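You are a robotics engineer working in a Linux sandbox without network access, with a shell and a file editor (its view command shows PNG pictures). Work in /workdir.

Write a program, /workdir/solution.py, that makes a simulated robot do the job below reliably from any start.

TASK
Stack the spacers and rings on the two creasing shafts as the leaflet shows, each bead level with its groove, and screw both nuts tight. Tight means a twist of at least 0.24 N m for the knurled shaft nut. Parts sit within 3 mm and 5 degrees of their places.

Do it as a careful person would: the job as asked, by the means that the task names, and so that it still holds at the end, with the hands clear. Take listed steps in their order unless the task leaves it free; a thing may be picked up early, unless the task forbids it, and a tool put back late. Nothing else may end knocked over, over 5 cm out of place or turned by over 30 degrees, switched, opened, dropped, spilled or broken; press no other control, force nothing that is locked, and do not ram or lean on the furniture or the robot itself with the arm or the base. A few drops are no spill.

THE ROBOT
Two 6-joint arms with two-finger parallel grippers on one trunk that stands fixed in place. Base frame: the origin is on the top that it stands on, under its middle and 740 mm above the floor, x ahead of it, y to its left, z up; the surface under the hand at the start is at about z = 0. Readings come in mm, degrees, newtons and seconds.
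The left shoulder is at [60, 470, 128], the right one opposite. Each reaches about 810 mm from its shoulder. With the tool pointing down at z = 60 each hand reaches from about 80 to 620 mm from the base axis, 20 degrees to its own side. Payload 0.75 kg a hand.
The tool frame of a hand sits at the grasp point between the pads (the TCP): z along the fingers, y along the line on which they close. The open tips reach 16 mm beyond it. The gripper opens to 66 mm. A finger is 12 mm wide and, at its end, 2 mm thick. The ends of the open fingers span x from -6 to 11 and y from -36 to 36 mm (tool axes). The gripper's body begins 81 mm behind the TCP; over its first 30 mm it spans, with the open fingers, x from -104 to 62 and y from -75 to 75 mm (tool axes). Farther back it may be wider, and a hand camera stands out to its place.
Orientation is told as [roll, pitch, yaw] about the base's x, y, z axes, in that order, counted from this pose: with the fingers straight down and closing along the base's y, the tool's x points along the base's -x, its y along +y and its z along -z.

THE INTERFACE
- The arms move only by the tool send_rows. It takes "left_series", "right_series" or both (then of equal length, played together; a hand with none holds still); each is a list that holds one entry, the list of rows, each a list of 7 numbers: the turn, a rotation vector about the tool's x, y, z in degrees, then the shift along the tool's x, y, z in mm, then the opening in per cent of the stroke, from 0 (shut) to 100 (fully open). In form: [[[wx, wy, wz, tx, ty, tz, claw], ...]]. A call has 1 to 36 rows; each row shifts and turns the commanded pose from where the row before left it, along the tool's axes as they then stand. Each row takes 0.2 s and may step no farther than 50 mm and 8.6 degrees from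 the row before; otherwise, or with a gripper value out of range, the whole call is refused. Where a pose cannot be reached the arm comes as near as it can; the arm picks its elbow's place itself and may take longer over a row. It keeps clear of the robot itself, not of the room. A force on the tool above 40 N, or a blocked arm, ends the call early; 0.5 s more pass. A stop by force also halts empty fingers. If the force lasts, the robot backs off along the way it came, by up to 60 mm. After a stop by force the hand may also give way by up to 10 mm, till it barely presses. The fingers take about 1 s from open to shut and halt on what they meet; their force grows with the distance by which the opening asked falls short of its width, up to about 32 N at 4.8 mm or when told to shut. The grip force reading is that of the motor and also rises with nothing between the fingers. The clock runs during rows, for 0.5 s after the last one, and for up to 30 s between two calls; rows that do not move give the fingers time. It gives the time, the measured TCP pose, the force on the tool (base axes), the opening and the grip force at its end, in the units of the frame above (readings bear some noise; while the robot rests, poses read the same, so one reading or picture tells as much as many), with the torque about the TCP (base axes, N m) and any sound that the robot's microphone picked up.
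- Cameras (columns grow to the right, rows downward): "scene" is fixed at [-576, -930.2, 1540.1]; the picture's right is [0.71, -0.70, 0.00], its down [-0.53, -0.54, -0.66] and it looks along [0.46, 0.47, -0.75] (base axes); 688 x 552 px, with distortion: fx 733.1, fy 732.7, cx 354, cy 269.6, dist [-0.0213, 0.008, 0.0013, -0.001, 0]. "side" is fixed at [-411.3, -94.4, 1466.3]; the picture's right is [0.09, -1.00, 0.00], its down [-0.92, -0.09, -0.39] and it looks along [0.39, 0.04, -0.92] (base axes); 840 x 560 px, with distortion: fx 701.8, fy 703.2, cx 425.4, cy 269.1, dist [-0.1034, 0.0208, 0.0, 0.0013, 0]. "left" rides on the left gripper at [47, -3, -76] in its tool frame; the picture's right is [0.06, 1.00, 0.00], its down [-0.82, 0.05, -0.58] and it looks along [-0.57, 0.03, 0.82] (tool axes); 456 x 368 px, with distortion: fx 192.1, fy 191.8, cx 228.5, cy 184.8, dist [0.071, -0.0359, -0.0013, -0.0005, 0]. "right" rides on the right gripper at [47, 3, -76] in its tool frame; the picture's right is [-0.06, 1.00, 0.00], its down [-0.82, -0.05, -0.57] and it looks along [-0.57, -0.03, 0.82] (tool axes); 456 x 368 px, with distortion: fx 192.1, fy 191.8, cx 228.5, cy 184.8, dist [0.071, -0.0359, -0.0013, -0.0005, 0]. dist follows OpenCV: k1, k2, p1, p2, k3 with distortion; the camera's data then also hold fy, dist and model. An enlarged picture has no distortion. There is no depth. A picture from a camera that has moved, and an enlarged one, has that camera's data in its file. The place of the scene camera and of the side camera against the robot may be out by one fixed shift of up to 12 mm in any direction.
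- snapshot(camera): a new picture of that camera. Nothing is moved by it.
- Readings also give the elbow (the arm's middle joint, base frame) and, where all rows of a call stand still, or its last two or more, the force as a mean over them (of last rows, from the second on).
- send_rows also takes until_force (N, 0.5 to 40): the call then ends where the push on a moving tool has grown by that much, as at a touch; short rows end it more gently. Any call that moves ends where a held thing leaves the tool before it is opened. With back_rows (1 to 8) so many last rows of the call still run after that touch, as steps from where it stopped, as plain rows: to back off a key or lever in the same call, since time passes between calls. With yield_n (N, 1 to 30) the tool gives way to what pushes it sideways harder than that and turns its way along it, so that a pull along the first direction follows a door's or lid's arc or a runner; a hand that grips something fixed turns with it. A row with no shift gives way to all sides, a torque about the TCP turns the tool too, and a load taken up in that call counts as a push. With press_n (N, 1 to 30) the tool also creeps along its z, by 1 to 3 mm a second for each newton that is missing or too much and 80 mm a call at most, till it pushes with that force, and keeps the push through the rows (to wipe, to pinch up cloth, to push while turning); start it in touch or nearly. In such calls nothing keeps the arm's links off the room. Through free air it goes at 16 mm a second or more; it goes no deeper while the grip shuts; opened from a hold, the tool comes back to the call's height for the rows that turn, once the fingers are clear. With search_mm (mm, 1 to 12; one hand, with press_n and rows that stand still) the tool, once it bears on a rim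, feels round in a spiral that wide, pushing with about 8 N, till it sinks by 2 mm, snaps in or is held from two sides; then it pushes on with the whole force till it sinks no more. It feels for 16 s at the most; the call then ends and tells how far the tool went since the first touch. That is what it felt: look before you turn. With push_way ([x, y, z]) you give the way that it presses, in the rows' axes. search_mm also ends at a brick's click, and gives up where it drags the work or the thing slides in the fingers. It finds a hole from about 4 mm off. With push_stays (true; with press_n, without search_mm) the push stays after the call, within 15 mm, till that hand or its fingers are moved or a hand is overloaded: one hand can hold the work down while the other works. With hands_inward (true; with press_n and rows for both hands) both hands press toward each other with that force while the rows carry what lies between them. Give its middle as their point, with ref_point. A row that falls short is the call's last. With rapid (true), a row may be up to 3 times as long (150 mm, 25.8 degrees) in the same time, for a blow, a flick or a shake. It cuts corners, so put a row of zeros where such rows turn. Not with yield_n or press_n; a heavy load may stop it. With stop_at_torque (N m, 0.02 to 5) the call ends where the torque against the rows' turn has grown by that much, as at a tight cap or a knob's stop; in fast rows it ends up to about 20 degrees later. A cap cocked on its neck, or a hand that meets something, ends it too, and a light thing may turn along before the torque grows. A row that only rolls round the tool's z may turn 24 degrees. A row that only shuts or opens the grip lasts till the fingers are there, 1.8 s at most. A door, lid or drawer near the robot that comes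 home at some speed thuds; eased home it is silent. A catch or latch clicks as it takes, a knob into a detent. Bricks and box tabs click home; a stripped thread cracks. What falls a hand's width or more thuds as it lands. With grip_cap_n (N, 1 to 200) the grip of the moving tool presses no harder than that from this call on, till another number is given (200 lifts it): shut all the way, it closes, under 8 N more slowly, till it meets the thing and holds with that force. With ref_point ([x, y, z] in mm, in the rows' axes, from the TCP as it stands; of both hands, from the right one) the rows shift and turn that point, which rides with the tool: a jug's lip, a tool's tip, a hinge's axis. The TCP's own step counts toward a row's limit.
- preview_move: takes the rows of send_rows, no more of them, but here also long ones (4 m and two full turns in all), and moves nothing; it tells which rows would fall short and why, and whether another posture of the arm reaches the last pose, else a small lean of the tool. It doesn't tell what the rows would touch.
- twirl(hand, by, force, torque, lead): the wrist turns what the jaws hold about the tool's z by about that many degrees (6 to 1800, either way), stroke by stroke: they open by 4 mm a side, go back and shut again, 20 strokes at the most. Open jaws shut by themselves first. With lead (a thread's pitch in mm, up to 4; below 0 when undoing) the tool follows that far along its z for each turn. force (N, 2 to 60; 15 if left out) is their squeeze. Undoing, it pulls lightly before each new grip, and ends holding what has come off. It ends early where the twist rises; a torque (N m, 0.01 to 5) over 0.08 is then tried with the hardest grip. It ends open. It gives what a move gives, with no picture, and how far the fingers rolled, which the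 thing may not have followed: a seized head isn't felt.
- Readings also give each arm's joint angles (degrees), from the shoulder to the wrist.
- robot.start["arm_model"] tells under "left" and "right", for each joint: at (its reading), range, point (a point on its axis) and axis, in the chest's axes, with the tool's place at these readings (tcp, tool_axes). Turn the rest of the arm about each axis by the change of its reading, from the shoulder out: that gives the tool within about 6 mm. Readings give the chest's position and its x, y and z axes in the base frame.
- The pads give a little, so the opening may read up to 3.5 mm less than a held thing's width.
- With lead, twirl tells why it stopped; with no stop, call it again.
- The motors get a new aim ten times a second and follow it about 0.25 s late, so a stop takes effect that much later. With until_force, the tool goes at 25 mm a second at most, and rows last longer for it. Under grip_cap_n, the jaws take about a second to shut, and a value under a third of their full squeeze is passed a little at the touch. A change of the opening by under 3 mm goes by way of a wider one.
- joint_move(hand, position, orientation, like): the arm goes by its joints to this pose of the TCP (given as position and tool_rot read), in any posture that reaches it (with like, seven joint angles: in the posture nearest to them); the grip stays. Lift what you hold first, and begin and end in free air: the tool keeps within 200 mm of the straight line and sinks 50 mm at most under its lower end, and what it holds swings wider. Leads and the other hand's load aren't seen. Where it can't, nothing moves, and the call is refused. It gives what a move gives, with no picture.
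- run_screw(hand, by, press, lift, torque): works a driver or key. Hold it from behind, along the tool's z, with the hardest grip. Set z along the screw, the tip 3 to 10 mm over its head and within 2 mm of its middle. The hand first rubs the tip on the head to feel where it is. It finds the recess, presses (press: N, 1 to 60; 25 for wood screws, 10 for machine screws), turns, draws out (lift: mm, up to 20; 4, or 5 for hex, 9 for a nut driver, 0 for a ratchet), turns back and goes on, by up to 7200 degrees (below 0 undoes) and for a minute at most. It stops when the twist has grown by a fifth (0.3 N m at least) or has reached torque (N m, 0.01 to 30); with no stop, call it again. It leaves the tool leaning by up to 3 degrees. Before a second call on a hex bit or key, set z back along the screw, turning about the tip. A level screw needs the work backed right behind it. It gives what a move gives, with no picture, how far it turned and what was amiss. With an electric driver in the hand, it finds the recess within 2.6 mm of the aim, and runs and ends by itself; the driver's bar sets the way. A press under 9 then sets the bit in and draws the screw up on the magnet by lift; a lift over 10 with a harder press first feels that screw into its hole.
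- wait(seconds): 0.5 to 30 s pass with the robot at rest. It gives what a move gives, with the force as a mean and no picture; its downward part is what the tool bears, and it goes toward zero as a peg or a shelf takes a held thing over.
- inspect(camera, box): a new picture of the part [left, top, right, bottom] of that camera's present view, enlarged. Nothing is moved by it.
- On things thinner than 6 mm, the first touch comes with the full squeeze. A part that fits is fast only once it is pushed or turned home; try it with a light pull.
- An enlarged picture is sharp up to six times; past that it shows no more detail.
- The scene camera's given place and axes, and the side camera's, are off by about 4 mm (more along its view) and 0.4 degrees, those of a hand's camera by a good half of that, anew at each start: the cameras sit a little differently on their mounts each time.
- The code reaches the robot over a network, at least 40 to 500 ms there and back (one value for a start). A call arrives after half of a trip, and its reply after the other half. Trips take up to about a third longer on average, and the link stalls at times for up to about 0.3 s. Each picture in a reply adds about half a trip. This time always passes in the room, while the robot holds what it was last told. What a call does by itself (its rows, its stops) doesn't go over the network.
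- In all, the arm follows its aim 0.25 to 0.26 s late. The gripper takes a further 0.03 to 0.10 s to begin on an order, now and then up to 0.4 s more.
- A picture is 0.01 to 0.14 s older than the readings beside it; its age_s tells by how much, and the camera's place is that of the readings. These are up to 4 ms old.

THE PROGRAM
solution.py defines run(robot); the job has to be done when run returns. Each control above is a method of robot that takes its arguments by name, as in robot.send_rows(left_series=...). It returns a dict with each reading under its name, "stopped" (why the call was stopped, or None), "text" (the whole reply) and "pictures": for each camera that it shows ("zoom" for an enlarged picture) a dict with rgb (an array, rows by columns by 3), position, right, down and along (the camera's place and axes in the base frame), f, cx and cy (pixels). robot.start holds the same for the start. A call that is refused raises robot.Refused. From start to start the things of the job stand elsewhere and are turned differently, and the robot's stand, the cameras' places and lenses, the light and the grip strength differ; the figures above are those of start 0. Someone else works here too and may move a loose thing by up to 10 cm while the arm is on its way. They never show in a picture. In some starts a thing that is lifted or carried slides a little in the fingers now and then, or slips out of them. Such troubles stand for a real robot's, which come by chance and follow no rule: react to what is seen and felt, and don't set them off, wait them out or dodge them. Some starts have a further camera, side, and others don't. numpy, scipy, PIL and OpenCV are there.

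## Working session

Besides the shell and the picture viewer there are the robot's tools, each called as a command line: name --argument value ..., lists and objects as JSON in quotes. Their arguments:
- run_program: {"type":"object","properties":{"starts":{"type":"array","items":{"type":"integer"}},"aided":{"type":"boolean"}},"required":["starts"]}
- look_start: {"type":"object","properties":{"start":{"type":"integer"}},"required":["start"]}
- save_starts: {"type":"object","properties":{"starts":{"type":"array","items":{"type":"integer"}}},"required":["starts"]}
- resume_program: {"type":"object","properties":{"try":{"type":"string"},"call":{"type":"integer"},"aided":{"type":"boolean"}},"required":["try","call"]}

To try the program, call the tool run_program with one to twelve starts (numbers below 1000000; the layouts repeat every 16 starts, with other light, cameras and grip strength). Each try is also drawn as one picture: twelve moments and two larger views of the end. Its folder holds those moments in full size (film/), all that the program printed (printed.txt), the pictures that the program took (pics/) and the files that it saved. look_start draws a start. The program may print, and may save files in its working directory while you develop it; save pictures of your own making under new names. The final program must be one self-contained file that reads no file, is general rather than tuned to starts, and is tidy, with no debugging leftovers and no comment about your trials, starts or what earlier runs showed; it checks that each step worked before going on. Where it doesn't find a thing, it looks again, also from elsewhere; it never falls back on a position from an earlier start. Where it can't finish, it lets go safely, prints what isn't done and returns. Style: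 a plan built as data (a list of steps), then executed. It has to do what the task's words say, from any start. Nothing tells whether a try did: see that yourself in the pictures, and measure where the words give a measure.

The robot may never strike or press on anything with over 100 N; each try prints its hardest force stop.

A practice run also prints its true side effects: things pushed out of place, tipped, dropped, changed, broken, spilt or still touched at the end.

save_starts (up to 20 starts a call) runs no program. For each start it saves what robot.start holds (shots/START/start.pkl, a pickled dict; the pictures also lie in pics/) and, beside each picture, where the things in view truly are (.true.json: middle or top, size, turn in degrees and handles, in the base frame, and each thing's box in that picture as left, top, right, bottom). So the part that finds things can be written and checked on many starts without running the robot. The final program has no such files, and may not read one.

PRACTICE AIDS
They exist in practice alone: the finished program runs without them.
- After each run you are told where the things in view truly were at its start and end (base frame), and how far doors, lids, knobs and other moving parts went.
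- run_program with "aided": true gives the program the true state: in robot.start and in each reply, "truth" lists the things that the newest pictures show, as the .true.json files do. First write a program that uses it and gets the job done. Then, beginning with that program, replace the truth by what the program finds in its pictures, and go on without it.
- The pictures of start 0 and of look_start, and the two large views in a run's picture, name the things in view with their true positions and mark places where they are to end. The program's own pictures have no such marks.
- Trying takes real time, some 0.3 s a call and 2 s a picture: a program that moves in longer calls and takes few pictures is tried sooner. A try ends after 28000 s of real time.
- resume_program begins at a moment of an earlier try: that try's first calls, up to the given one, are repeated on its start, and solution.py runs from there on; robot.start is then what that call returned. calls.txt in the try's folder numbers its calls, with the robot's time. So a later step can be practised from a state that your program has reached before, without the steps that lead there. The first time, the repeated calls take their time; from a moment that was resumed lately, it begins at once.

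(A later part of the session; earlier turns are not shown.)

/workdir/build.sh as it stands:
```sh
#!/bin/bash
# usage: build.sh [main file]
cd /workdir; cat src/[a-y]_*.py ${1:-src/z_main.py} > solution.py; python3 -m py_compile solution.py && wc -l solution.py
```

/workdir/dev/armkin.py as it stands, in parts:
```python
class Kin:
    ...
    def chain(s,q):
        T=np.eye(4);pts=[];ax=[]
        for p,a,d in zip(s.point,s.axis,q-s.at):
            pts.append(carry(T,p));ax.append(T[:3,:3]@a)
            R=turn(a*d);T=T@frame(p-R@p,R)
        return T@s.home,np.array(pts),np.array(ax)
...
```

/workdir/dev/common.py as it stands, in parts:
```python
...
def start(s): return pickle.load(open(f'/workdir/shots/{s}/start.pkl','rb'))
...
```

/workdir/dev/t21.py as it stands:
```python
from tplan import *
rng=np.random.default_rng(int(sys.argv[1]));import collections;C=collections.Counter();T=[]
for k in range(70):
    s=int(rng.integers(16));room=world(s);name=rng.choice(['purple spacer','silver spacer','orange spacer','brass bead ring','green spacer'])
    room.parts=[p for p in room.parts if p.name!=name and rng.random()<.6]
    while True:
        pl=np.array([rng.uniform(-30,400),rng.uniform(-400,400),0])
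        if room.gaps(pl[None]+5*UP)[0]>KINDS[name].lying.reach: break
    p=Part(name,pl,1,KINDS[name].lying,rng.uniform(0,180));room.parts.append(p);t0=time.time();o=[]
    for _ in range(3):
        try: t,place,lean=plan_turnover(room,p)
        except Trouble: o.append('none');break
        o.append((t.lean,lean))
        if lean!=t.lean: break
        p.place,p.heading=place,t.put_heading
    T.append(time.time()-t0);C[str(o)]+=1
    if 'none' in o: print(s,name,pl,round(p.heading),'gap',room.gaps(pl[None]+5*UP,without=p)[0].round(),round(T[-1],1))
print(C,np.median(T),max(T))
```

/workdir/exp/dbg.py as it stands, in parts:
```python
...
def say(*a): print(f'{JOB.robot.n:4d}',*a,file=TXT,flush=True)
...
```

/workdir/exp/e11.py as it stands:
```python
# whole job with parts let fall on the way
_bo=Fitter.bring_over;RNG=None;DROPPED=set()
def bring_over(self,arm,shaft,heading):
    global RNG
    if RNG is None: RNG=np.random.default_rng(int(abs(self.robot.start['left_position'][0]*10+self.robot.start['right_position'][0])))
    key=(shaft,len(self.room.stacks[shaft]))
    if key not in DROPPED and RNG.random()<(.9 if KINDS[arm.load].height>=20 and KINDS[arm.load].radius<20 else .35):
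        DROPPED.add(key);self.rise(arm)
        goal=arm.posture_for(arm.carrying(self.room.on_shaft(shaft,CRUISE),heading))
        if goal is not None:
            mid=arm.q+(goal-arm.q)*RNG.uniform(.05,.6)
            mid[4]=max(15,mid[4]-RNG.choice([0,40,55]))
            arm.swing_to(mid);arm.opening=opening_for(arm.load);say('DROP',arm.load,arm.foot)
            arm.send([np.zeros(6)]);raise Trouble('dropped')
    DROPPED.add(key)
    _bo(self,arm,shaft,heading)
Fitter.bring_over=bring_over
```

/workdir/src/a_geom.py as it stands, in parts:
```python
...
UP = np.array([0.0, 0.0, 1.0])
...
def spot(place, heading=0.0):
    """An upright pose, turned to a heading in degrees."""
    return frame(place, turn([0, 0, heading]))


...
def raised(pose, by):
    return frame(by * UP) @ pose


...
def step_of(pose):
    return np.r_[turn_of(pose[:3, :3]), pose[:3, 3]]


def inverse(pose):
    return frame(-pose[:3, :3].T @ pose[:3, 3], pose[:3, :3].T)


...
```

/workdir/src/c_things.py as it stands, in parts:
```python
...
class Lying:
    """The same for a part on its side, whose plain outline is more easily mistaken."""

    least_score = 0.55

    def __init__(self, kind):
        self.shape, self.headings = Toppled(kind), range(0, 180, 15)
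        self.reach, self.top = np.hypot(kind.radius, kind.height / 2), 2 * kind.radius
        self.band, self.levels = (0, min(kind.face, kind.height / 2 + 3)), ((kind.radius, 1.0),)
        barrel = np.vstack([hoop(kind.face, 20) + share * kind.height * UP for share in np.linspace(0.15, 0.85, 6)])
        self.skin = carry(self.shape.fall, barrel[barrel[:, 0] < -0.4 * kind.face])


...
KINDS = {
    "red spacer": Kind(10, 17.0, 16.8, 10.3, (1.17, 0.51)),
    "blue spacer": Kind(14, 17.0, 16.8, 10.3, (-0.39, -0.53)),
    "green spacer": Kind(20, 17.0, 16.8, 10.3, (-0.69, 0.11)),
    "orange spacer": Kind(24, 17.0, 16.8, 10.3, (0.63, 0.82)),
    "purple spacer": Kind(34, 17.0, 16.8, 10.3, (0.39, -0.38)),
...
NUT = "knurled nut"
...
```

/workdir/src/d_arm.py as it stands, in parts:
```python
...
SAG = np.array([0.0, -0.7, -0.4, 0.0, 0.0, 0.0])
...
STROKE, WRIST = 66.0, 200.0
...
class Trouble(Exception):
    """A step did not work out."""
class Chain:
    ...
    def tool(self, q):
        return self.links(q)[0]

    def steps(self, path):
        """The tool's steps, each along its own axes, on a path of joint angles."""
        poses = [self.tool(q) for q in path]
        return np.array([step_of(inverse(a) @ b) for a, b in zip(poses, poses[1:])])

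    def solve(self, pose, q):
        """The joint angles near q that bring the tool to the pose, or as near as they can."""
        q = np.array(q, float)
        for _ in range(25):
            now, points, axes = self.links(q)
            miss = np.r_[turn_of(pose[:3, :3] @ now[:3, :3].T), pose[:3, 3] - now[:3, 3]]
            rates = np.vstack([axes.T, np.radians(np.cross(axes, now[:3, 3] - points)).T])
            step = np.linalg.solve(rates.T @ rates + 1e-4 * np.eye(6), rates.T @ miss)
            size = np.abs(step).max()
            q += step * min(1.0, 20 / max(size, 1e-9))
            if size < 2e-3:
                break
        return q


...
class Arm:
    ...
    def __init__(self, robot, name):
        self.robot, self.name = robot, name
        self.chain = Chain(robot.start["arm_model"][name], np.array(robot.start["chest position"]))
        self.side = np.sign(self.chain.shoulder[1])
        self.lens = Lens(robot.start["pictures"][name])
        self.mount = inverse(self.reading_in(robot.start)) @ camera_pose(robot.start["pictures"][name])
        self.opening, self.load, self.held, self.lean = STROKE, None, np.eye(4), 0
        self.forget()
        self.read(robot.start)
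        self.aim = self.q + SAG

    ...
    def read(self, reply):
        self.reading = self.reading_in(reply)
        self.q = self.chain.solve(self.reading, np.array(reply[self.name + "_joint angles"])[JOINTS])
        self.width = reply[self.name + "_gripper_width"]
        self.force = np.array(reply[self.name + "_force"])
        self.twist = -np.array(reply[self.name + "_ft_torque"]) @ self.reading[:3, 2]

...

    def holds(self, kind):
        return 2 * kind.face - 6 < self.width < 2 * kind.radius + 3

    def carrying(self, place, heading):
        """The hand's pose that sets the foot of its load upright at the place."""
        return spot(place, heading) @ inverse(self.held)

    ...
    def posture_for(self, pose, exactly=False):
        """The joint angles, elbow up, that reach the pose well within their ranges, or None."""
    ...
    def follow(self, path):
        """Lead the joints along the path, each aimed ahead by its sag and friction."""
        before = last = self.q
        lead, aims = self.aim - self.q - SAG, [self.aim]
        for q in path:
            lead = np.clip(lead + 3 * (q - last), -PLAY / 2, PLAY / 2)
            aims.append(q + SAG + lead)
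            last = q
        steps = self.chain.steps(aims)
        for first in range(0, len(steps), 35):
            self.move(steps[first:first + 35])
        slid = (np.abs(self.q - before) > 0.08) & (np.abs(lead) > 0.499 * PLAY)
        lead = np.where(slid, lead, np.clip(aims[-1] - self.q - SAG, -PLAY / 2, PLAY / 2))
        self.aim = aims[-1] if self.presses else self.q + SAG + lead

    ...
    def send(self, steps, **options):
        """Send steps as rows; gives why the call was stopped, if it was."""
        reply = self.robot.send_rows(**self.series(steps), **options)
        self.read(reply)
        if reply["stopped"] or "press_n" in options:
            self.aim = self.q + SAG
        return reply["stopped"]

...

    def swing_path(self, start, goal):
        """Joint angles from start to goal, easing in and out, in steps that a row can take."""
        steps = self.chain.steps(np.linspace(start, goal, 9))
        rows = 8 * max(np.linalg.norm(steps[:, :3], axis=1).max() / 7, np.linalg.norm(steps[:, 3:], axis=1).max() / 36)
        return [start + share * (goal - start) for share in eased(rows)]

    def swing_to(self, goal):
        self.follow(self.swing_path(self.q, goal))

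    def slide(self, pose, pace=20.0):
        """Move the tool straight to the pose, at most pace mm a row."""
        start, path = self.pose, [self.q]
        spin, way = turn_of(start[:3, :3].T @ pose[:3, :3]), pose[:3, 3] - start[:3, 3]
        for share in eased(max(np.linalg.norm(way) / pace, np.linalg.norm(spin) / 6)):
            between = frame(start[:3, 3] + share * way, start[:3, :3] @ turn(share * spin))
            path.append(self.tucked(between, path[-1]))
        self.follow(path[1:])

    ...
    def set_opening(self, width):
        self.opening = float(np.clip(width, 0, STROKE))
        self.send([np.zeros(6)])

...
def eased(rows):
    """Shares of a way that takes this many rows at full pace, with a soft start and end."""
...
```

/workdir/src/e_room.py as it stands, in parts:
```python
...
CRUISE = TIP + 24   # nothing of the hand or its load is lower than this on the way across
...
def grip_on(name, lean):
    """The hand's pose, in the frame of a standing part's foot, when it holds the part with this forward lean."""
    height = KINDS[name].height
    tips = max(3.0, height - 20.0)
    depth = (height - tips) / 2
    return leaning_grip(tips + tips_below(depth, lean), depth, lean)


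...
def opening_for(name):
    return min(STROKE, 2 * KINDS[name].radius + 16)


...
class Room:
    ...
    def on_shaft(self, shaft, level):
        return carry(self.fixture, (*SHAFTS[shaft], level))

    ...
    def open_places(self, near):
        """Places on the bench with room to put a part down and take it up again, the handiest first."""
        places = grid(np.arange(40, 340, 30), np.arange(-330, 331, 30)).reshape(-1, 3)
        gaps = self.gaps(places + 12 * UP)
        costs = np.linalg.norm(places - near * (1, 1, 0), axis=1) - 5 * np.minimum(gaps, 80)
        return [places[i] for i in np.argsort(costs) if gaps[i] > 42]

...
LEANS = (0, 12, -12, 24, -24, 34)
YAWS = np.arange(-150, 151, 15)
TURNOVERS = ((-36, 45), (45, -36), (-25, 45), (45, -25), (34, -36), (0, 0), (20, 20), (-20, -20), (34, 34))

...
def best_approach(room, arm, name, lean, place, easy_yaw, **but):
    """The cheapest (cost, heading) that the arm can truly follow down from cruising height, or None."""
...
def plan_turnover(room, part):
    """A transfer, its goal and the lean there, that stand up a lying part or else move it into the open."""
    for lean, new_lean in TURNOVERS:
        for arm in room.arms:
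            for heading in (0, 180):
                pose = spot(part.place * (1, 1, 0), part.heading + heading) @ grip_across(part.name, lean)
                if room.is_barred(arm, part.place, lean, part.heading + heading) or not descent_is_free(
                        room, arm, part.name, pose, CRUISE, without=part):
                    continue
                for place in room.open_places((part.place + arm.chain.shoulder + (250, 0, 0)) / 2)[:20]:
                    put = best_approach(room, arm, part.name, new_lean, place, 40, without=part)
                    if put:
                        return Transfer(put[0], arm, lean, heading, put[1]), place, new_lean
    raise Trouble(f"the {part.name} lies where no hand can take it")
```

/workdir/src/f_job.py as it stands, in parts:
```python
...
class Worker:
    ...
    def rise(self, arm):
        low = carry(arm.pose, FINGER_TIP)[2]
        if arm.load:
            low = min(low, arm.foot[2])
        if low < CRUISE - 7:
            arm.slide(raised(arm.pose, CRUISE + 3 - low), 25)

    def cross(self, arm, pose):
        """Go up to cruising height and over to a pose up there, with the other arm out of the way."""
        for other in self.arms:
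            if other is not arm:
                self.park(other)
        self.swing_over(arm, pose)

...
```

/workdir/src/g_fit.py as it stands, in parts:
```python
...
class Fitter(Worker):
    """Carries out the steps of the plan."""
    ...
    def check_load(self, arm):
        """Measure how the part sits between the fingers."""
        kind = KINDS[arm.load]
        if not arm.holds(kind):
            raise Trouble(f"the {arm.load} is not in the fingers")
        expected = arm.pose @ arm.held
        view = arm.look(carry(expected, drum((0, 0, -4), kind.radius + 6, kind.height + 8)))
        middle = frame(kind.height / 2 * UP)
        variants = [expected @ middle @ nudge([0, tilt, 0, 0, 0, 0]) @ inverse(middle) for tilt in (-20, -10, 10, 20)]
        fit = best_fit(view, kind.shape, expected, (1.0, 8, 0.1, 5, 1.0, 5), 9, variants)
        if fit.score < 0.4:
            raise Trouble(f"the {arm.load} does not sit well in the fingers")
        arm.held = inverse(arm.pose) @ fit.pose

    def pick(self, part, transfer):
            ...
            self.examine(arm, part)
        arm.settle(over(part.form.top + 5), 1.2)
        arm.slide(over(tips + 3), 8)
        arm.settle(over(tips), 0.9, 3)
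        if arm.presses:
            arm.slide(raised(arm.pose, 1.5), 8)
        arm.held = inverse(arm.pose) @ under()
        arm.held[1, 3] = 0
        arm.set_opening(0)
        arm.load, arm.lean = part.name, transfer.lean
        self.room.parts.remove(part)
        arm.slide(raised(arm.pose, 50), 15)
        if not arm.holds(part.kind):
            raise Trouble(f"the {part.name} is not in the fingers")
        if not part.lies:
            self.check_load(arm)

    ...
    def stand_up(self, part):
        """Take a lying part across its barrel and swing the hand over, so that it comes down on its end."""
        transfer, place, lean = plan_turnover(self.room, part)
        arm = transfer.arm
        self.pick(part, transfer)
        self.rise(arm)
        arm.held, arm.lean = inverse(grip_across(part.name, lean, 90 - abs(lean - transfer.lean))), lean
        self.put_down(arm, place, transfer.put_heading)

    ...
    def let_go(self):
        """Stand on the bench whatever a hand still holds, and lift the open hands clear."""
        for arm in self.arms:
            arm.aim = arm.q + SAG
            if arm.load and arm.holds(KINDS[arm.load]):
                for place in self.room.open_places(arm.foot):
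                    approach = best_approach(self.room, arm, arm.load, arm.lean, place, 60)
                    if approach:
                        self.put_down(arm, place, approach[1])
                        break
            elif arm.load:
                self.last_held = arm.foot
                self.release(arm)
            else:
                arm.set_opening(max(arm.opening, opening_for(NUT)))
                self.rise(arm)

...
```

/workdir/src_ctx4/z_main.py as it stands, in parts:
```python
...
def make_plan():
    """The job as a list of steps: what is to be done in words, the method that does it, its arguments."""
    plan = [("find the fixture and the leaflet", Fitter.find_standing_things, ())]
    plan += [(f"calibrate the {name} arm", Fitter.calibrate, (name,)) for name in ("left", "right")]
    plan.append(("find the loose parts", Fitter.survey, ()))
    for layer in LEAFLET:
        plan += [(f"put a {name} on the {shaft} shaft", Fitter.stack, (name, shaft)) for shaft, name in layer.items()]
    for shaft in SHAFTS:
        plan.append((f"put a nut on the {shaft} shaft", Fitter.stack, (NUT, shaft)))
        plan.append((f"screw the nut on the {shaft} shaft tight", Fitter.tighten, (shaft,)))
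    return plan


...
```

run_program --starts '[21,22,23,24]' --aided true

```text
start 21: the program ran to its end; ended at 485 s after 328 calls; force stops 0; side effects: none; picture: runs/025_start21/film.png
truly, at the start (base frame, mm): blue spacer middle [360.0, -148.0, 7.0], turned -113.0 degrees; brass bead ring middle [106.0, 308.0, 7.0], turned -157.0 degrees; silver spacer middle [300.0, -35.0, 21.0], turned -111.0 degrees; brass bead ring middle [68.0, 92.0, 7.0], turned 87.0 degrees; orange spacer middle [211.0, 388.0, 12.0], turned 165.0 degrees; red spacer middle [296.0, 77.0, 5.0], turned 40.0 degrees; black groove ring middle [126.0, -162.0, 11.0], turned -28.0 degrees; purple spacer middle [-16.0, -98.0, 17.0], turned 130.0 degrees; black groove ring middle [275.0, -313.0, 11.0], turned -159.0 degrees; green spacer middle [274.0, -152.0, 10.0], turned -96.0 degrees; knurled shaft nut middle [218.0, 241.0, 8.0], turned 57.0 degrees; knurled shaft nut middle [103.0, -317.0, 8.0], turned -58.0 degrees; leaflet middle [443.0, 127.0, 133.0], turned -87.0 degrees; rubber feed roller middle [252.0, -635.0, 24.0], turned 180.0 degrees; roller rest middle [215.0, -635.0, 14.0], turned -90.0 degrees; brass glue roller middle [180.0, -641.0, 25.0], turned 180.0 degrees
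truly, at the end (base frame, mm): blue spacer middle [180.0, 70.0, 47.0], turned 158.0 degrees; brass bead ring middle [106.0, 308.0, 7.0], turned -157.0 degrees; silver spacer middle [109.0, 211.0, 21.0], turned -40.0 degrees; brass bead ring middle [180.0, 70.0, 61.0], turned 102.0 degrees; orange spacer middle [207.0, 389.0, 12.0], turned 163.0 degrees; red spacer middle [180.0, -40.0, 45.0], turned -38.0 degrees; black groove ring middle [126.0, -162.0, 11.0], turned -28.0 degrees; purple spacer middle [-16.0, -98.0, 17.0], turned 130.0 degrees; black groove ring middle [180.0, -40.0, 61.0], turned -106.0 degrees; green spacer middle [274.0, -152.0, 10.0], turned -96.0 degrees; knurled shaft nut middle [218.0, 241.0, 8.0], turned 57.0 degrees; knurled shaft nut middle [103.0, -317.0, 8.0], turned -58.0 degrees; leaflet middle [443.0, 127.0, 133.0], turned -87.0 degrees; rubber feed roller middle [252.0, -635.0, 24.0], turned 180.0 degrees; roller rest middle [215.0, -635.0, 14.0], turned -90.0 degrees; brass glue roller middle [180.0, -641.0, 25.0], turned 180.0 degrees
 black groove ring on the groove shaft': the black groove ring is not where it was
Setback in 'put a silver spacer on the bead shaft': dropped
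Setback in 'put a silver spacer on the bead shaft': row 8 steps farther than a row can; nothing moved
Setback in 'put a silver spacer on the bead shaft': row 4 steps farther than a row can; nothing moved
Setback in 'put a silver spacer on the bead shaft': row 4 steps farther than a row can; nothing moved
Setback in 'put a silver spacer on the bead shaft': row 4 steps farther than a row can; nothing moved
Setback in 'put a silver spacer on the bead shaft': row 4 steps farther than a row can; nothing moved
Setback in 'put a silver spacer on the bead shaft': row 4 steps farther than a row can; nothing moved
Setback in 'put a silver spacer on the bead shaft': row 4 steps farther than a row can; nothing moved
Setback in 'let go': row 4 steps farther than a row can; nothing moved
Setback in 'let go': row 4 steps farther than a row can; nothing moved
Setback in 'let go': row 4 steps farther than a row can; nothing moved
Setback in 'let go': row 4 steps farther than a row can; nothing moved
Setback in 'let go': row 4 steps farther than a row can; nothing moved
Setback in 'let go': row 4 steps farther than a row can; nothing moved
Setback in 'let go': row 4 steps farther than a row can; nothing moved
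Setback in 'let go': row 4 steps farther than a row can; nothing moved
Setback in 'stand back': row 4 steps farther than a row can; nothing moved
Setback in 'stand back': row 4 steps farther than a row can; nothing moved
Setback in 'stand back': row 4 steps farther than a row can; nothing moved
Setback in 'stand back': row 4 steps farther than a row can; nothing moved
Setback in 'stand back': row 4 steps farther than a row can; nothing moved
Setback in 'stand back': row 4 steps farther than a row can; nothing moved
Setback in 'stand back': row 4 steps farther than a row can; nothing moved
Setback in 'stand back': row 4 steps farther than a row can; nothing moved
Not done: put a silver spacer on the bead shaft
Not done: put a purple spacer on the groove shaft
Not done: put a brass bead ring on the bead shaft
Not done: put a black groove ring on the groove shaft
Not done: put a orange spacer on the bead shaft
Not done: put a green spacer on the groove shaft
Not done: put a nut on the bead shaft
Not done: screw the nut on the bead shaft tight
Not done: put a nut on the groove shaft
Not done: screw the nut on the groove shaft tight

start 22: the program ran to its end; ended at 1020 s after 552 calls; force stops 0; side effects: none; picture: runs/025_start22/film.png
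truly, at the start (base frame, mm): blue spacer middle [60.0, -332.0, 7.0], turned -120.0 degrees; brass bead ring middle [74.0, 151.0, 7.0], turned 98.0 degrees; silver spacer middle [297.0, -22.0, 21.0], turned 171.0 degrees; brass bead ring middle [44.0, 263.0, 7.0], turned -174.0 degrees; orange spacer middle [263.0, 169.0, 12.0], turned 118.0 degrees; red spacer middle [205.0, 254.0, 5.0], turned 3.0 degrees; black groove ring middle [385.0, -249.0, 11.0], turned 75.0 degrees; purple spacer middle [307.0, -102.0, 17.0], turned 167.0 degrees; black groove ring middle [150.0, -208.0, 11.0], turned -108.0 degrees; green spacer middle [16.0, -261.0, 10.0], turned 112.0 degrees; knurled shaft nut middle [0.0, 154.0, 8.0], turned 50.0 degrees; knurled shaft nut middle [72.0, -161.0, 8.0], turned -57.0 degrees; rubber feed roller middle [252.0, -635.0, 24.0], turned 180.0 degrees; roller rest middle [215.0, -635.0, 14.0], turned -90.0 degrees; brass glue roller middle [180.0, -641.0, 25.0], turned 180.0 degrees; glue trough middle [70.0, -645.0, 14.0], turned -90.0 degrees
truly, at the end (base frame, mm): blue spacer middle [180.0, 70.0, 47.0], turned -7.0 degrees; brass bead ring middle [74.0, 151.0, 7.0], turned 98.0 degrees; silver spacer middle [606.0, -250.0, 17.0], turned -73.0 degrees; brass bead ring middle [180.0, 70.0, 61.0], turned -149.0 degrees; orange spacer middle [263.0, 169.0, 12.0], turned 118.0 degrees; red spacer middle [180.0, -40.0, 45.0], turned -172.0 degrees; black groove ring middle [418.0, -538.0, 25.0], turned -83.0 degrees; purple spacer middle [233.0, -44.0, 17.0], turned -162.0 degrees; black groove ring middle [180.0, -40.0, 61.0], turned -106.0 degrees; green spacer middle [16.0, -261.0, 10.0], turned 112.0 degrees; knurled shaft nut middle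 [0.0, 154.0, 8.0], turned 50.0 degrees; knurled shaft nut middle [72.0, -161.0, 8.0], turned -57.0 degrees; rubber feed roller middle [252.0, -635.0, 24.0], turned 180.0 degrees; roller rest middle [215.0, -635.0, 14.0], turned -90.0 degrees; brass glue roller middle [180.0, -641.0, 25.0], turned 180.0 degrees
Setback in 'put a red spacer on the groove shaft': dropped
Setback in 'put a black groove ring on the groove shaft': dropped
Setback in 'put a silver spacer on the bead shaft': dropped
Setback in 'put a silver spacer on the bead shaft': no silver spacer is in sight
Setback in 'put a silver spacer on the bead shaft': no silver spacer is in sight
Setback in 'put a silver spacer on the bead shaft': no silver spacer is in sight
Setback in 'put a silver spacer on the bead shaft': no silver spacer is in sight
Setback in 'put a silver spacer on the bead shaft': no silver spacer is in sight
Setback in 'put a silver spacer on the bead shaft': no silver spacer is in sight
Setback in 'put a silver spacer on the bead shaft': no silver spacer is in sight
Not done: put a silver spacer on the bead shaft
Not done: put a purple spacer on the groove shaft
Not done: put a brass bead ring on the bead shaft
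Not done: put a black groove ring on the groove shaft
Not done: put a orange spacer on the bead shaft
Not done: put a green spacer on the groove shaft
Not done: put a nut on the bead shaft
Not done: screw the nut on the bead shaft tight
Not done: put a nut on the groove shaft
Not done: screw the nut on the groove shaft tight

start 23: the program ran to its end; ended at 1264 s after 741 calls; force stops 0; side effects: none; picture: runs/025_start23/film.png
truly, at the start (base frame, mm): blue spacer middle [259.0, -303.0, 7.0], turned 152.0 degrees; brass bead ring middle [80.0, 159.0, 7.0], turned 152.0 degrees; silver spacer middle [290.0, -21.0, 21.0], turned -121.0 degrees; brass bead ring middle [347.0, 332.0, 7.0], turned -112.0 degrees; orange spacer middle [293.0, 85.0, 12.0], turned 159.0 degrees; red spacer middle [282.0, 232.0, 5.0], turned -19.0 degrees; black groove ring middle [114.0, -153.0, 11.0], turned 89.0 degrees; purple spacer middle [190.0, -184.0, 17.0], turned -6.0 degrees; black groove ring middle [69.0, -226.0, 11.0], turned -17.0 degrees; green spacer middle [9.0, -156.0, 10.0], turned 28.0 degrees; knurled shaft nut middle [171.0, 335.0, 8.0], turned -156.0 degrees; knurled shaft nut middle [267.0, -218.0, 8.0], turned 31.0 degrees; rubber feed roller middle [252.0, -635.0, 24.0], turned 180.0 degrees; roller rest middle [215.0, -635.0, 14.0], turned -90.0 degrees; brass glue roller middle [180.0, -641.0, 25.0], turned 180.0 degrees; glue trough middle [70.0, -645.0, 14.0], turned -90.0 degrees
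truly, at the end (base frame, mm): blue spacer middle [180.0, 70.0, 47.0], turned -83.0 degrees; brass bead ring middle [180.0, 70.0, 61.0], turned 166.0 degrees; silver spacer middle [180.0, 70.0, 89.0], turned -129.0 degrees; brass bead ring middle [180.0, 70.0, 117.0], turned 167.0 degrees; orange spacer middle [180.0, 70.0, 136.0], turned 71.0 degrees; red spacer middle [180.0, -40.0, 45.0], turned -65.0 degrees; black groove ring middle [180.0, -40.0, 117.0], turned 68.0 degrees; purple spacer middle [180.0, -40.0, 89.0], turned 2.0 degrees; black groove ring middle [180.0, -40.0, 61.0], turned -30.0 degrees; green spacer middle [192.0, 633.0, 17.0], turned 26.0 degrees; knurled shaft nut middle [171.0, 335.0, 8.0], turned -156.0 degrees; knurled shaft nut middle [267.0, -218.0, 8.0], turned 31.0 degrees; rubber feed roller middle [252.0, -635.0, 24.0], turned 180.0 degrees; roller rest middle [215.0, -635.0, 14.0], turned -90.0 degrees; brass glue roller middle [180.0, -641.0, 25.0], turned 180.0 degrees; glue trough middle [70.0, -645.0, 14.0], turned -90.0 degrees
Setback in 'put a blue spacer on the bead shaft': dropped
Setback in 'put a brass bead ring on the bead shaft': dropped
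Setback in 'put a orange spacer on the bead shaft': dropped
Setback in 'put a green spacer on the groove shaft': dropped
Setback in 'put a green spacer on the groove shaft': no green spacer is in sight
Setback in 'put a green spacer on the groove shaft': no green spacer is in sight
Setback in 'put a green spacer on the groove shaft': no green spacer is in sight
Setback in 'put a green spacer on the groove shaft': no green spacer is in sight
Setback in 'put a green spacer on the groove shaft': no green spacer is in sight
Setback in 'put a green spacer on the groove shaft': no green spacer is in sight
Setback in 'put a green spacer on the groove shaft': no green spacer is in sight
Not done: put a green spacer on the groove shaft
Not done: put a nut on the bead shaft
Not done: screw the nut on the bead shaft tight
Not done: put a nut on the groove shaft
Not done: screw the nut on the groove shaft tight

start 24: the program ran to its end; ended at 591 s after 385 calls; force stops 0; side effects: crease silver was dropped, not set down; crease purple was dropped, not set down; crease bead was dropped, not set down; crease groove was dropped, not set down; picture: runs/025_start24/film.png
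truly, at the start (base frame, mm): blue spacer middle [217.0, -168.0, 7.0], turned -41.0 degrees; brass bead ring middle [187.0, 207.0, 7.0], turned 38.0 degrees; silver spacer middle [417.0, 266.0, 21.0], turned -16.0 degrees; brass bead ring middle [36.0, 306.0, 7.0], turned 106.0 degrees; orange spacer middle [159.0, 295.0, 12.0], turned -42.0 degrees; red spacer middle [19.0, 110.0, 5.0], turned 152.0 degrees; black groove ring middle [275.0, -383.0, 11.0], turned -21.0 degrees; purple spacer middle [293.0, 13.0, 17.0], turned -26.0 degrees; black groove ring middle [-25.0, -123.0, 11.0], turned 101.0 degrees; green spacer middle [124.0, -162.0, 10.0], turned 177.0 degrees; knurled shaft nut middle [276.0, 119.0, 8.0], turned 82.0 degrees; knurled shaft nut middle [156.0, -281.0, 8.0], turned 10.0 degrees; rubber feed roller middle [252.0, -635.0, 24.0], turned 180.0 degrees; roller rest middle [215.0, -635.0, 14.0], turned -90.0 degrees; brass glue roller middle [180.0, -641.0, 25.0], turned 180.0 degrees; glue trough middle [70.0, -645.0, 14.0], turned -90.0 degrees
truly, at the end (base frame, mm): blue spacer middle [180.0, 70.0, 47.0], turned -9.0 degrees; brass bead ring middle [180.0, 70.0, 61.0], turned 24.0 degrees; silver spacer middle [180.0, 70.0, 89.0], turned -89.0 degrees; brass bead ring middle [36.0, 306.0, 7.0], turned 106.0 degrees; orange spacer middle [159.0, 295.0, 12.0], turned -42.0 degrees; red spacer middle [180.0, -40.0, 45.0], turned 174.0 degrees; black groove ring middle [180.0, -40.0, 61.0], turned -42.0 degrees; purple spacer middle [127.0, -83.0, 17.0], turned -171.0 degrees; black groove ring middle [-25.0, -123.0, 11.0], turned 101.0 degrees; green spacer middle [124.0, -162.0, 10.0], turned 177.0 degrees; knurled shaft nut middle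 [276.0, 119.0, 8.0], turned 82.0 degrees; knurled shaft nut middle [156.0, -281.0, 8.0], turned 10.0 degrees; rubber feed roller middle [252.0, -635.0, 24.0], turned 180.0 degrees; roller rest middle [215.0, -635.0, 14.0], turned -90.0 degrees; brass glue roller middle [180.0, -641.0, 25.0], turned 180.0 degrees
Setback in 'put a brass bead ring on the bead shaft': dropped
Setback in 'put a black groove ring on the groove shaft': dropped
Setback in 'put a silver spacer on the bead shaft': dropped
Setback in 'put a purple spacer on the groove shaft': dropped
Setback in 'put a purple spacer on the groove shaft': the purple spacer lies where no hand can take it
Setback in 'put a purple spacer on the groove shaft': the purple spacer lies where no hand can take it
Setback in 'put a purple spacer on the groove shaft': the purple spacer lies where no hand can take it
Setback in 'put a purple spacer on the groove shaft': the purple spacer lies where no hand can take it
Setback in 'put a purple spacer on the groove shaft': the purple spacer lies where no hand can take it
Setback in 'put a purple spacer on the groove shaft': the purple spacer lies where no hand can take it
Setback in 'put a purple spacer on the groove shaft': the purple spacer lies where no hand can take it
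Not done: put a purple spacer on the groove shaft
Not done: put a brass bead ring on the bead shaft
Not done: put a black groove ring on the groove shaft
Not done: put a orange spacer on the bead shaft
Not done: put a green spacer on the groove shaft
Not done: put a nut on the bead shaft
Not done: screw the nut on the bead shaft tight
Not done: put a nut on the groove shaft
Not done: screw the nut on the groove shaft tight
```

```bash
cd /workdir; tail -n 130 runs/025_start21/trace.txt | grep -A45 "DROP silver" | cut -c1-170 | head -50; grep -c stand_up runs/025_*/trace.txt
```

```text
 253 DROP silver spacer [269.8 140.7 292.5]
 254     TEXT 392.6 heard: thud
 254 TROUBLE dropped
 254 let_go
 255 release right
 256 stack silver spacer bead
 256 look_over left [269.1 142.1   0. ]
 259   #74 parts [('knu', 0.93, 212, 243)]
 259 survey
 261   #75 parts [('gre', 0.97, 269, -150), ('bla', 0.93, 120, -160), ('knu', 0.7, 98, -316)]
 262   #76 parts [('gre', 0.97, 269, -150), ('pur', 0.96, -21, -97), ('bla', 0.93, 120, -161)]
 263   #77 parts [('knu', 0.95, 213, 242), ('bra', 0.94, 100, 309), ('ora', 0.92, 204, 391), ('sil/77', 0.74, 229, 358)]
 264   #78 parts [('gre', 0.98, 269, -150), ('knu', 0.98, 98, -316), ('bla', 0.94, 121, -161), ('sil/173', 0.74, 160, -526)]
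 265   #79 parts [('gre', 0.99, 269, -150), ('pur', 0.98, -21, -96), ('bla', 0.94, 121, -161)]
 266   #80 parts [('knu', 0.97, 214, 243), ('ora', 0.97, 204, 391), ('sil/80', 0.68, 228, 355), ('bra', 0.55, 101, 310)]
 266 look_over left [228.6 357.9  -1.1]
 268   #81 parts [('knu', 0.91, 211, 243), ('ora', 0.8, 201, 392), ('bra', 0.77, 98, 310), ('sil/77', 0.57, 225, 356)]
 268 stand_up silver spacer
 268 pick silver spacer ('left', -36, 180, -105)
 271     slide pick z 75.2 err [ 1.7 -0.4  0.9] [-0.2 -0.1 -0.4] F [ 1.1 -2.   5.5] w 49.9
 272   #82 examine sil 0.67 98 [ 0.   0.  -0.4 -1.5 -1.8  0.1] z 1.1
 273     slide pick z 52.3 err [ 0.  -0.  -0.3] [ 0.1 -0.   0.1] F [ 0.6 -2.2  4.8] w 49.9
 274   #83 examine sil 0.66 99 [ 0.   0.  -0.  -0.3  0.1  0. ] z 1.1
 275     slide settle z 50.3 err [0.1 0.3 0.4] [ 0.1 -0.1  0.1] F [ 1.2 -2.   4.3] w 49.9
 276     slide pick z 25.6 err [-0.3 -0.5 -0.4] [-0.4  0.1  0. ] F [ 0.8 -2.8  4.1] w 49.9
 277     slide settle z 22.6 err [ 0.4 -0.1 -0.6] [ 0.1 -0.2 -0.3] F [ 1.6 -3.6  4.2] w 49.9
 279     slide pick z 71.9 err [-2.   3.5 -1.5] [ 0.3  0.4 -0.1] F [ 1.2  1.8 -8. ] w 33.0
 280     slide rise z 216.6 err [ 0.9 -0.8 -0. ] [0.1 0.1 0.2] F [ 0.4  0.2 -7.7] w 33.0
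 280 put_down left [130. 210.   0.] -104.96709436530244
 281     slide put_down z 45.9 err [  0.7   1.8 179.1] [ 13.5  33.7 -13.7] F [ 0.6  1.6 -4.5] w 33.0
 281 let_go
 281 put_down left [100. 210.   0.] -126.29360000467318
 283     slide put_down z 45.9 err [ 0.  -0.9  2.3] [ 0.1 -0.2  0.1] F [ 1.5 -1.7  3.3] w 33.0
 284     slide lower z 32.4 err [-0.5  0.2 -0.3] [-0.4 -0.1  0.2] F [ 3.6 -1.1  3.6] w 33.0
 284 release left
 285     slide rise z 209.1 err [   0.     0.  -177.1] [0. 0. 0.] F [-0.6 -0.2  0.6] w 50.2
 285 let_go
 286     slide rise z 209.1 err [   0.     0.  -177.2] [0. 0. 0.] F [ 0.6  0.2 -0.8] w 51.6
 286 let_go
 287     slide rise z 209.1 err [   0.     0.  -177.2] [0. 0. 0.] F [ 1.5  0.4 -0.4] w 51.6
 287 let_go
 288     slide rise z 209.1 err [   0.     0.  -177.2] [0. 0. 0.] F [ 0.6 -0.2 -1.5] w 51.6
 288 let_go
 289     slide rise z 209.1 err [   0.     0.  -177.3] [0. 0. 0.] F [ 0.1  0.1 -0.3] w 51.6
 289 let_go
 290     slide rise z 209.1 err [   0.     0.  -177.3] [0. 0. 0.] F [ 0.3 -0.2 -0.3] w 51.6
runs/025_start21/trace.txt:1
runs/025_start22/trace.txt:0
runs/025_start23/trace.txt:0
runs/025_start24/trace.txt:7
```

```bash
cd /workdir; python3 - <<'E'
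p='src/c_things.py';s=open(p).read()
s=s.replace("least_score = 0.55","least_score = 0.45")
open(p,'w').write(s)

p='src/d_arm.py';s=open(p).read()
old=s[s.index("    def steps(self, path):"):s.index("    def solve(self")]
new='''    def steps(self, path):
        """The tool's steps, each along its own axes, on a path of joint angles."""
        poses = [self.tool(q) for q in path]
        return np.array([step_of(inverse(a) @ b) for a, b in zip(poses, poses[1:])])

    def rows_between(self, a, b, degrees, mm):
        """How many rows of at most this turn and shift the way between two sets of joint angles takes."""
        steps = self.steps(np.linspace(a, b, 9))
        return 8 * np.linalg.norm(steps.reshape(-1, 2, 3) / [[degrees], [mm]], axis=2).max()

'''
s=s.replace(old,new)
s=s.replace('''            aims.append(q + SAG + lead)
''','''            rows = int(self.chain.rows_between(aims[-1], q + SAG + lead, 8.4, 49)) + 1
            aims += list(np.linspace(aims[-1], q + SAG + lead, rows + 1)[1:])
''')
old=s[s.index("    def swing_path("):s.index("    def slide(")]
new='''    def swing_to(self, goal):
        """Move by the joints, easing in and out."""
        self.follow([self.q + share * (goal - self.q) for share in eased(self.chain.rows_between(self.q, goal, 7, 36))])

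'''
s=s.replace(old,new)
s=s.replace('''    def holds(self, kind):
        return 2 * kind.face - 6 < self.width < 2 * kind.radius + 3
''','''    def grip(self, span):
        """Shut the fingers on something this wide."""
        self.span = span
        self.set_opening(0)

    @property
    def holds(self):
        return abs(self.width - self.span) < 6
''')
s=s.replace("self.opening, self.load, self.held, self.lean = STROKE, None, np.eye(4), 0","self.opening, self.span = STROKE, 0.0\n        self.load, self.held, self.lean = None, np.eye(4), 0")
open(p,'w').write(s)

p='src/g_fit.py';s=open(p).read()
s=s.replace("        if not arm.holds(kind):\n            raise Trouble(f\"the {arm.load}","        if not arm.holds:\n            raise Trouble(f\"the {arm.load}")
s=s.replace('''        arm.set_opening(0)
        arm.load, arm.lean''','''        arm.grip(part.kind.height if part.lies and transfer.pick_heading % 180 else 2 * part.kind.face)
        arm.load, arm.lean''')
s=s.replace("if not arm.holds(part.kind):","if not arm.holds:")
s=s.replace('''        arm.set_opening(0)
        if not arm.holds(kind):''','''        arm.grip(2 * kind.face)
        if not arm.holds:''')
s=s.replace("if arm.load and arm.holds(KINDS[arm.load]):","if arm.load and arm.holds:")
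s=s.replace('''"""Take a lying part across its barrel and swing the hand over, so that it comes down on its end."""''','''"""Swing a lying part over in the hand so that it comes down on its end, or first move it into the open."""''')
open(p,'w').write(s)

p='src/e_room.py';s=open(p).read()
old=s[s.index("TURNOVERS ="):s.index("\n",s.index("TURNOVERS ="))]
new='''TURNOVERS = (   # lean at the pick, lean at the goal, headings against the part's axis
    [(*leans, (0, 180)) for leans in ((-36, 45), (45, -36), (-25, 45), (45, -25), (34, -36))]
    + [(lean, lean, (0, 180, 90, 270)) for lean in LEANS])'''
s=s.replace(old,new)
s=s.replace('''    for lean, new_lean in TURNOVERS:
        for arm in room.arms:
            for heading in (0, 180):
''','''    for lean, new_lean, headings in TURNOVERS:
        for arm in room.arms:
            for heading in headings:
''')
open(p,'w').write(s)
p='src/z_main.py';s=open(p).read()
s=s.replace('f"put a {name} on the','f"put the {name} on the').replace('"put a nut on the','"put the nut on the')
open(p,'w').write(s)
E
grep -n "holds\|swing_path" src/*.py exp/e11.py | cut -c1-140
cd dev; sed -i 's/        if room.gaps(pl\[None\]+5\*UP)\[0\]>KINDS\[name\].lying.reach: break/        if room.gaps(pl[None]+5*UP)[0]>KINDS[name].lying.reach: break/; s/p.place,p.heading=place,t.put_heading/p.place,p.heading=place,t.put_heading-t.pick_heading/' t21.py
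export OMP_NUM_THREADS=1; (python3 t21.py 1 > /tmp/a.txt &  python3 t21.py 2 > /tmp/b.txt; wait); cat /tmp/a.txt /tmp/b.txt
```

```text
src/d_arm.py:4:PLAY = np.array([0.27, 1.1, 0.36, 0.27, 0.3, 0.14])   # how far each joint's aim can turn while friction holds it
src/d_arm.py:129:    def holds(self):
src/e_room.py:43:    """The hand's pose, in the frame of a standing part's foot, when it holds the part with this forward lean."""
src/g_fit.py:58:        if not arm.holds:
src/g_fit.py:99:        if not arm.holds:
src/g_fit.py:293:        if not arm.holds:
src/g_fit.py:341:        """Stand on the bench whatever a hand still holds, and lift the open hands clear."""
src/g_fit.py:344:            if arm.load and arm.holds:
15 purple spacer [  42.26 -339.99    0.  ] 157 gap 27.0 4.7
11 green spacer [ 62.02 345.71   0.  ] 111 gap 20.0 4.7
Counter({'[(-36, 45)]': 51, '[(0, 0), (-36, 45)]': 4, '[(-25, 45)]': 3, '[(12, 12), (-36, 45)]': 3, '[(45, -36)]': 3, '[(-24, -24), (-36, 45)]': 2, "['none']": 2, '[(0, 0), (0, 0), (-36, 45)]': 1, '[(34, -36)]': 1}) 0.2508416175842285 4.717244386672974
Counter({'[(-36, 45)]': 48, '[(45, -36)]': 9, '[(0, 0), (-36, 45)]': 6, '[(0, 0), (-25, 45)]': 3, '[(-25, 45)]': 2, '[(34, -36)]': 1, '[(24, 24), (-36, 45)]': 1}) 0.2738826274871826 2.0015149116516113
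```

```bash
cd /workdir; cat > exp/e11.py <<'E'
# whole job with parts let fall on the way
_bo=Fitter.bring_over;RNG=None;DROPPED=set()
def bring_over(self,arm,shaft,heading):
    global RNG
    if RNG is None: RNG=np.random.default_rng(int(abs(self.robot.start['left_position'][0]*10+self.robot.start['right_position'][0])))
    key=(shaft,len(self.room.stacks[shaft]));K=KINDS[arm.load]
    if key not in DROPPED and RNG.random()<.8:
        DROPPED.add(key);self.rise(arm)
        if arm.load!=NUT and (K.radius<20 and K.height>12 or RNG.random()<.4):
            # tip it over near the bench
            place=self.room.open_places(arm.foot)[int(RNG.integers(8))]
            for new in (45,-36):
                ap=best_approach(self.room,arm,arm.load,new,place,60)
                if ap and abs(new-arm.lean)>=45:
                    pose=spot(place+38*UP,ap[1])@grip_on(arm.load,new)
                    self.cross(arm,raised(pose,160));arm.slide(pose,25);break
        else:
            goal=arm.posture_for(arm.carrying(self.room.on_shaft(shaft,CRUISE),heading))
            if goal is not None: arm.swing_to(arm.q+(goal-arm.q)*RNG.uniform(.05,.9))
        arm.opening=opening_for(arm.load);say('DROP',arm.load,arm.foot)
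        arm.send([np.zeros(6)]);raise Trouble('dropped')
    DROPPED.add(key)
    _bo(self,arm,shaft,heading)
Fitter.bring_over=bring_over
_print=print
def print(*a):
    if not str(a[0]).endswith('dropped') and not str(a[0]).startswith('Not done'): _print(*a)
E
./build.sh "src/z_main.py exp/dbg.py exp/e11.py"
```

```text
1868 solution.py
```

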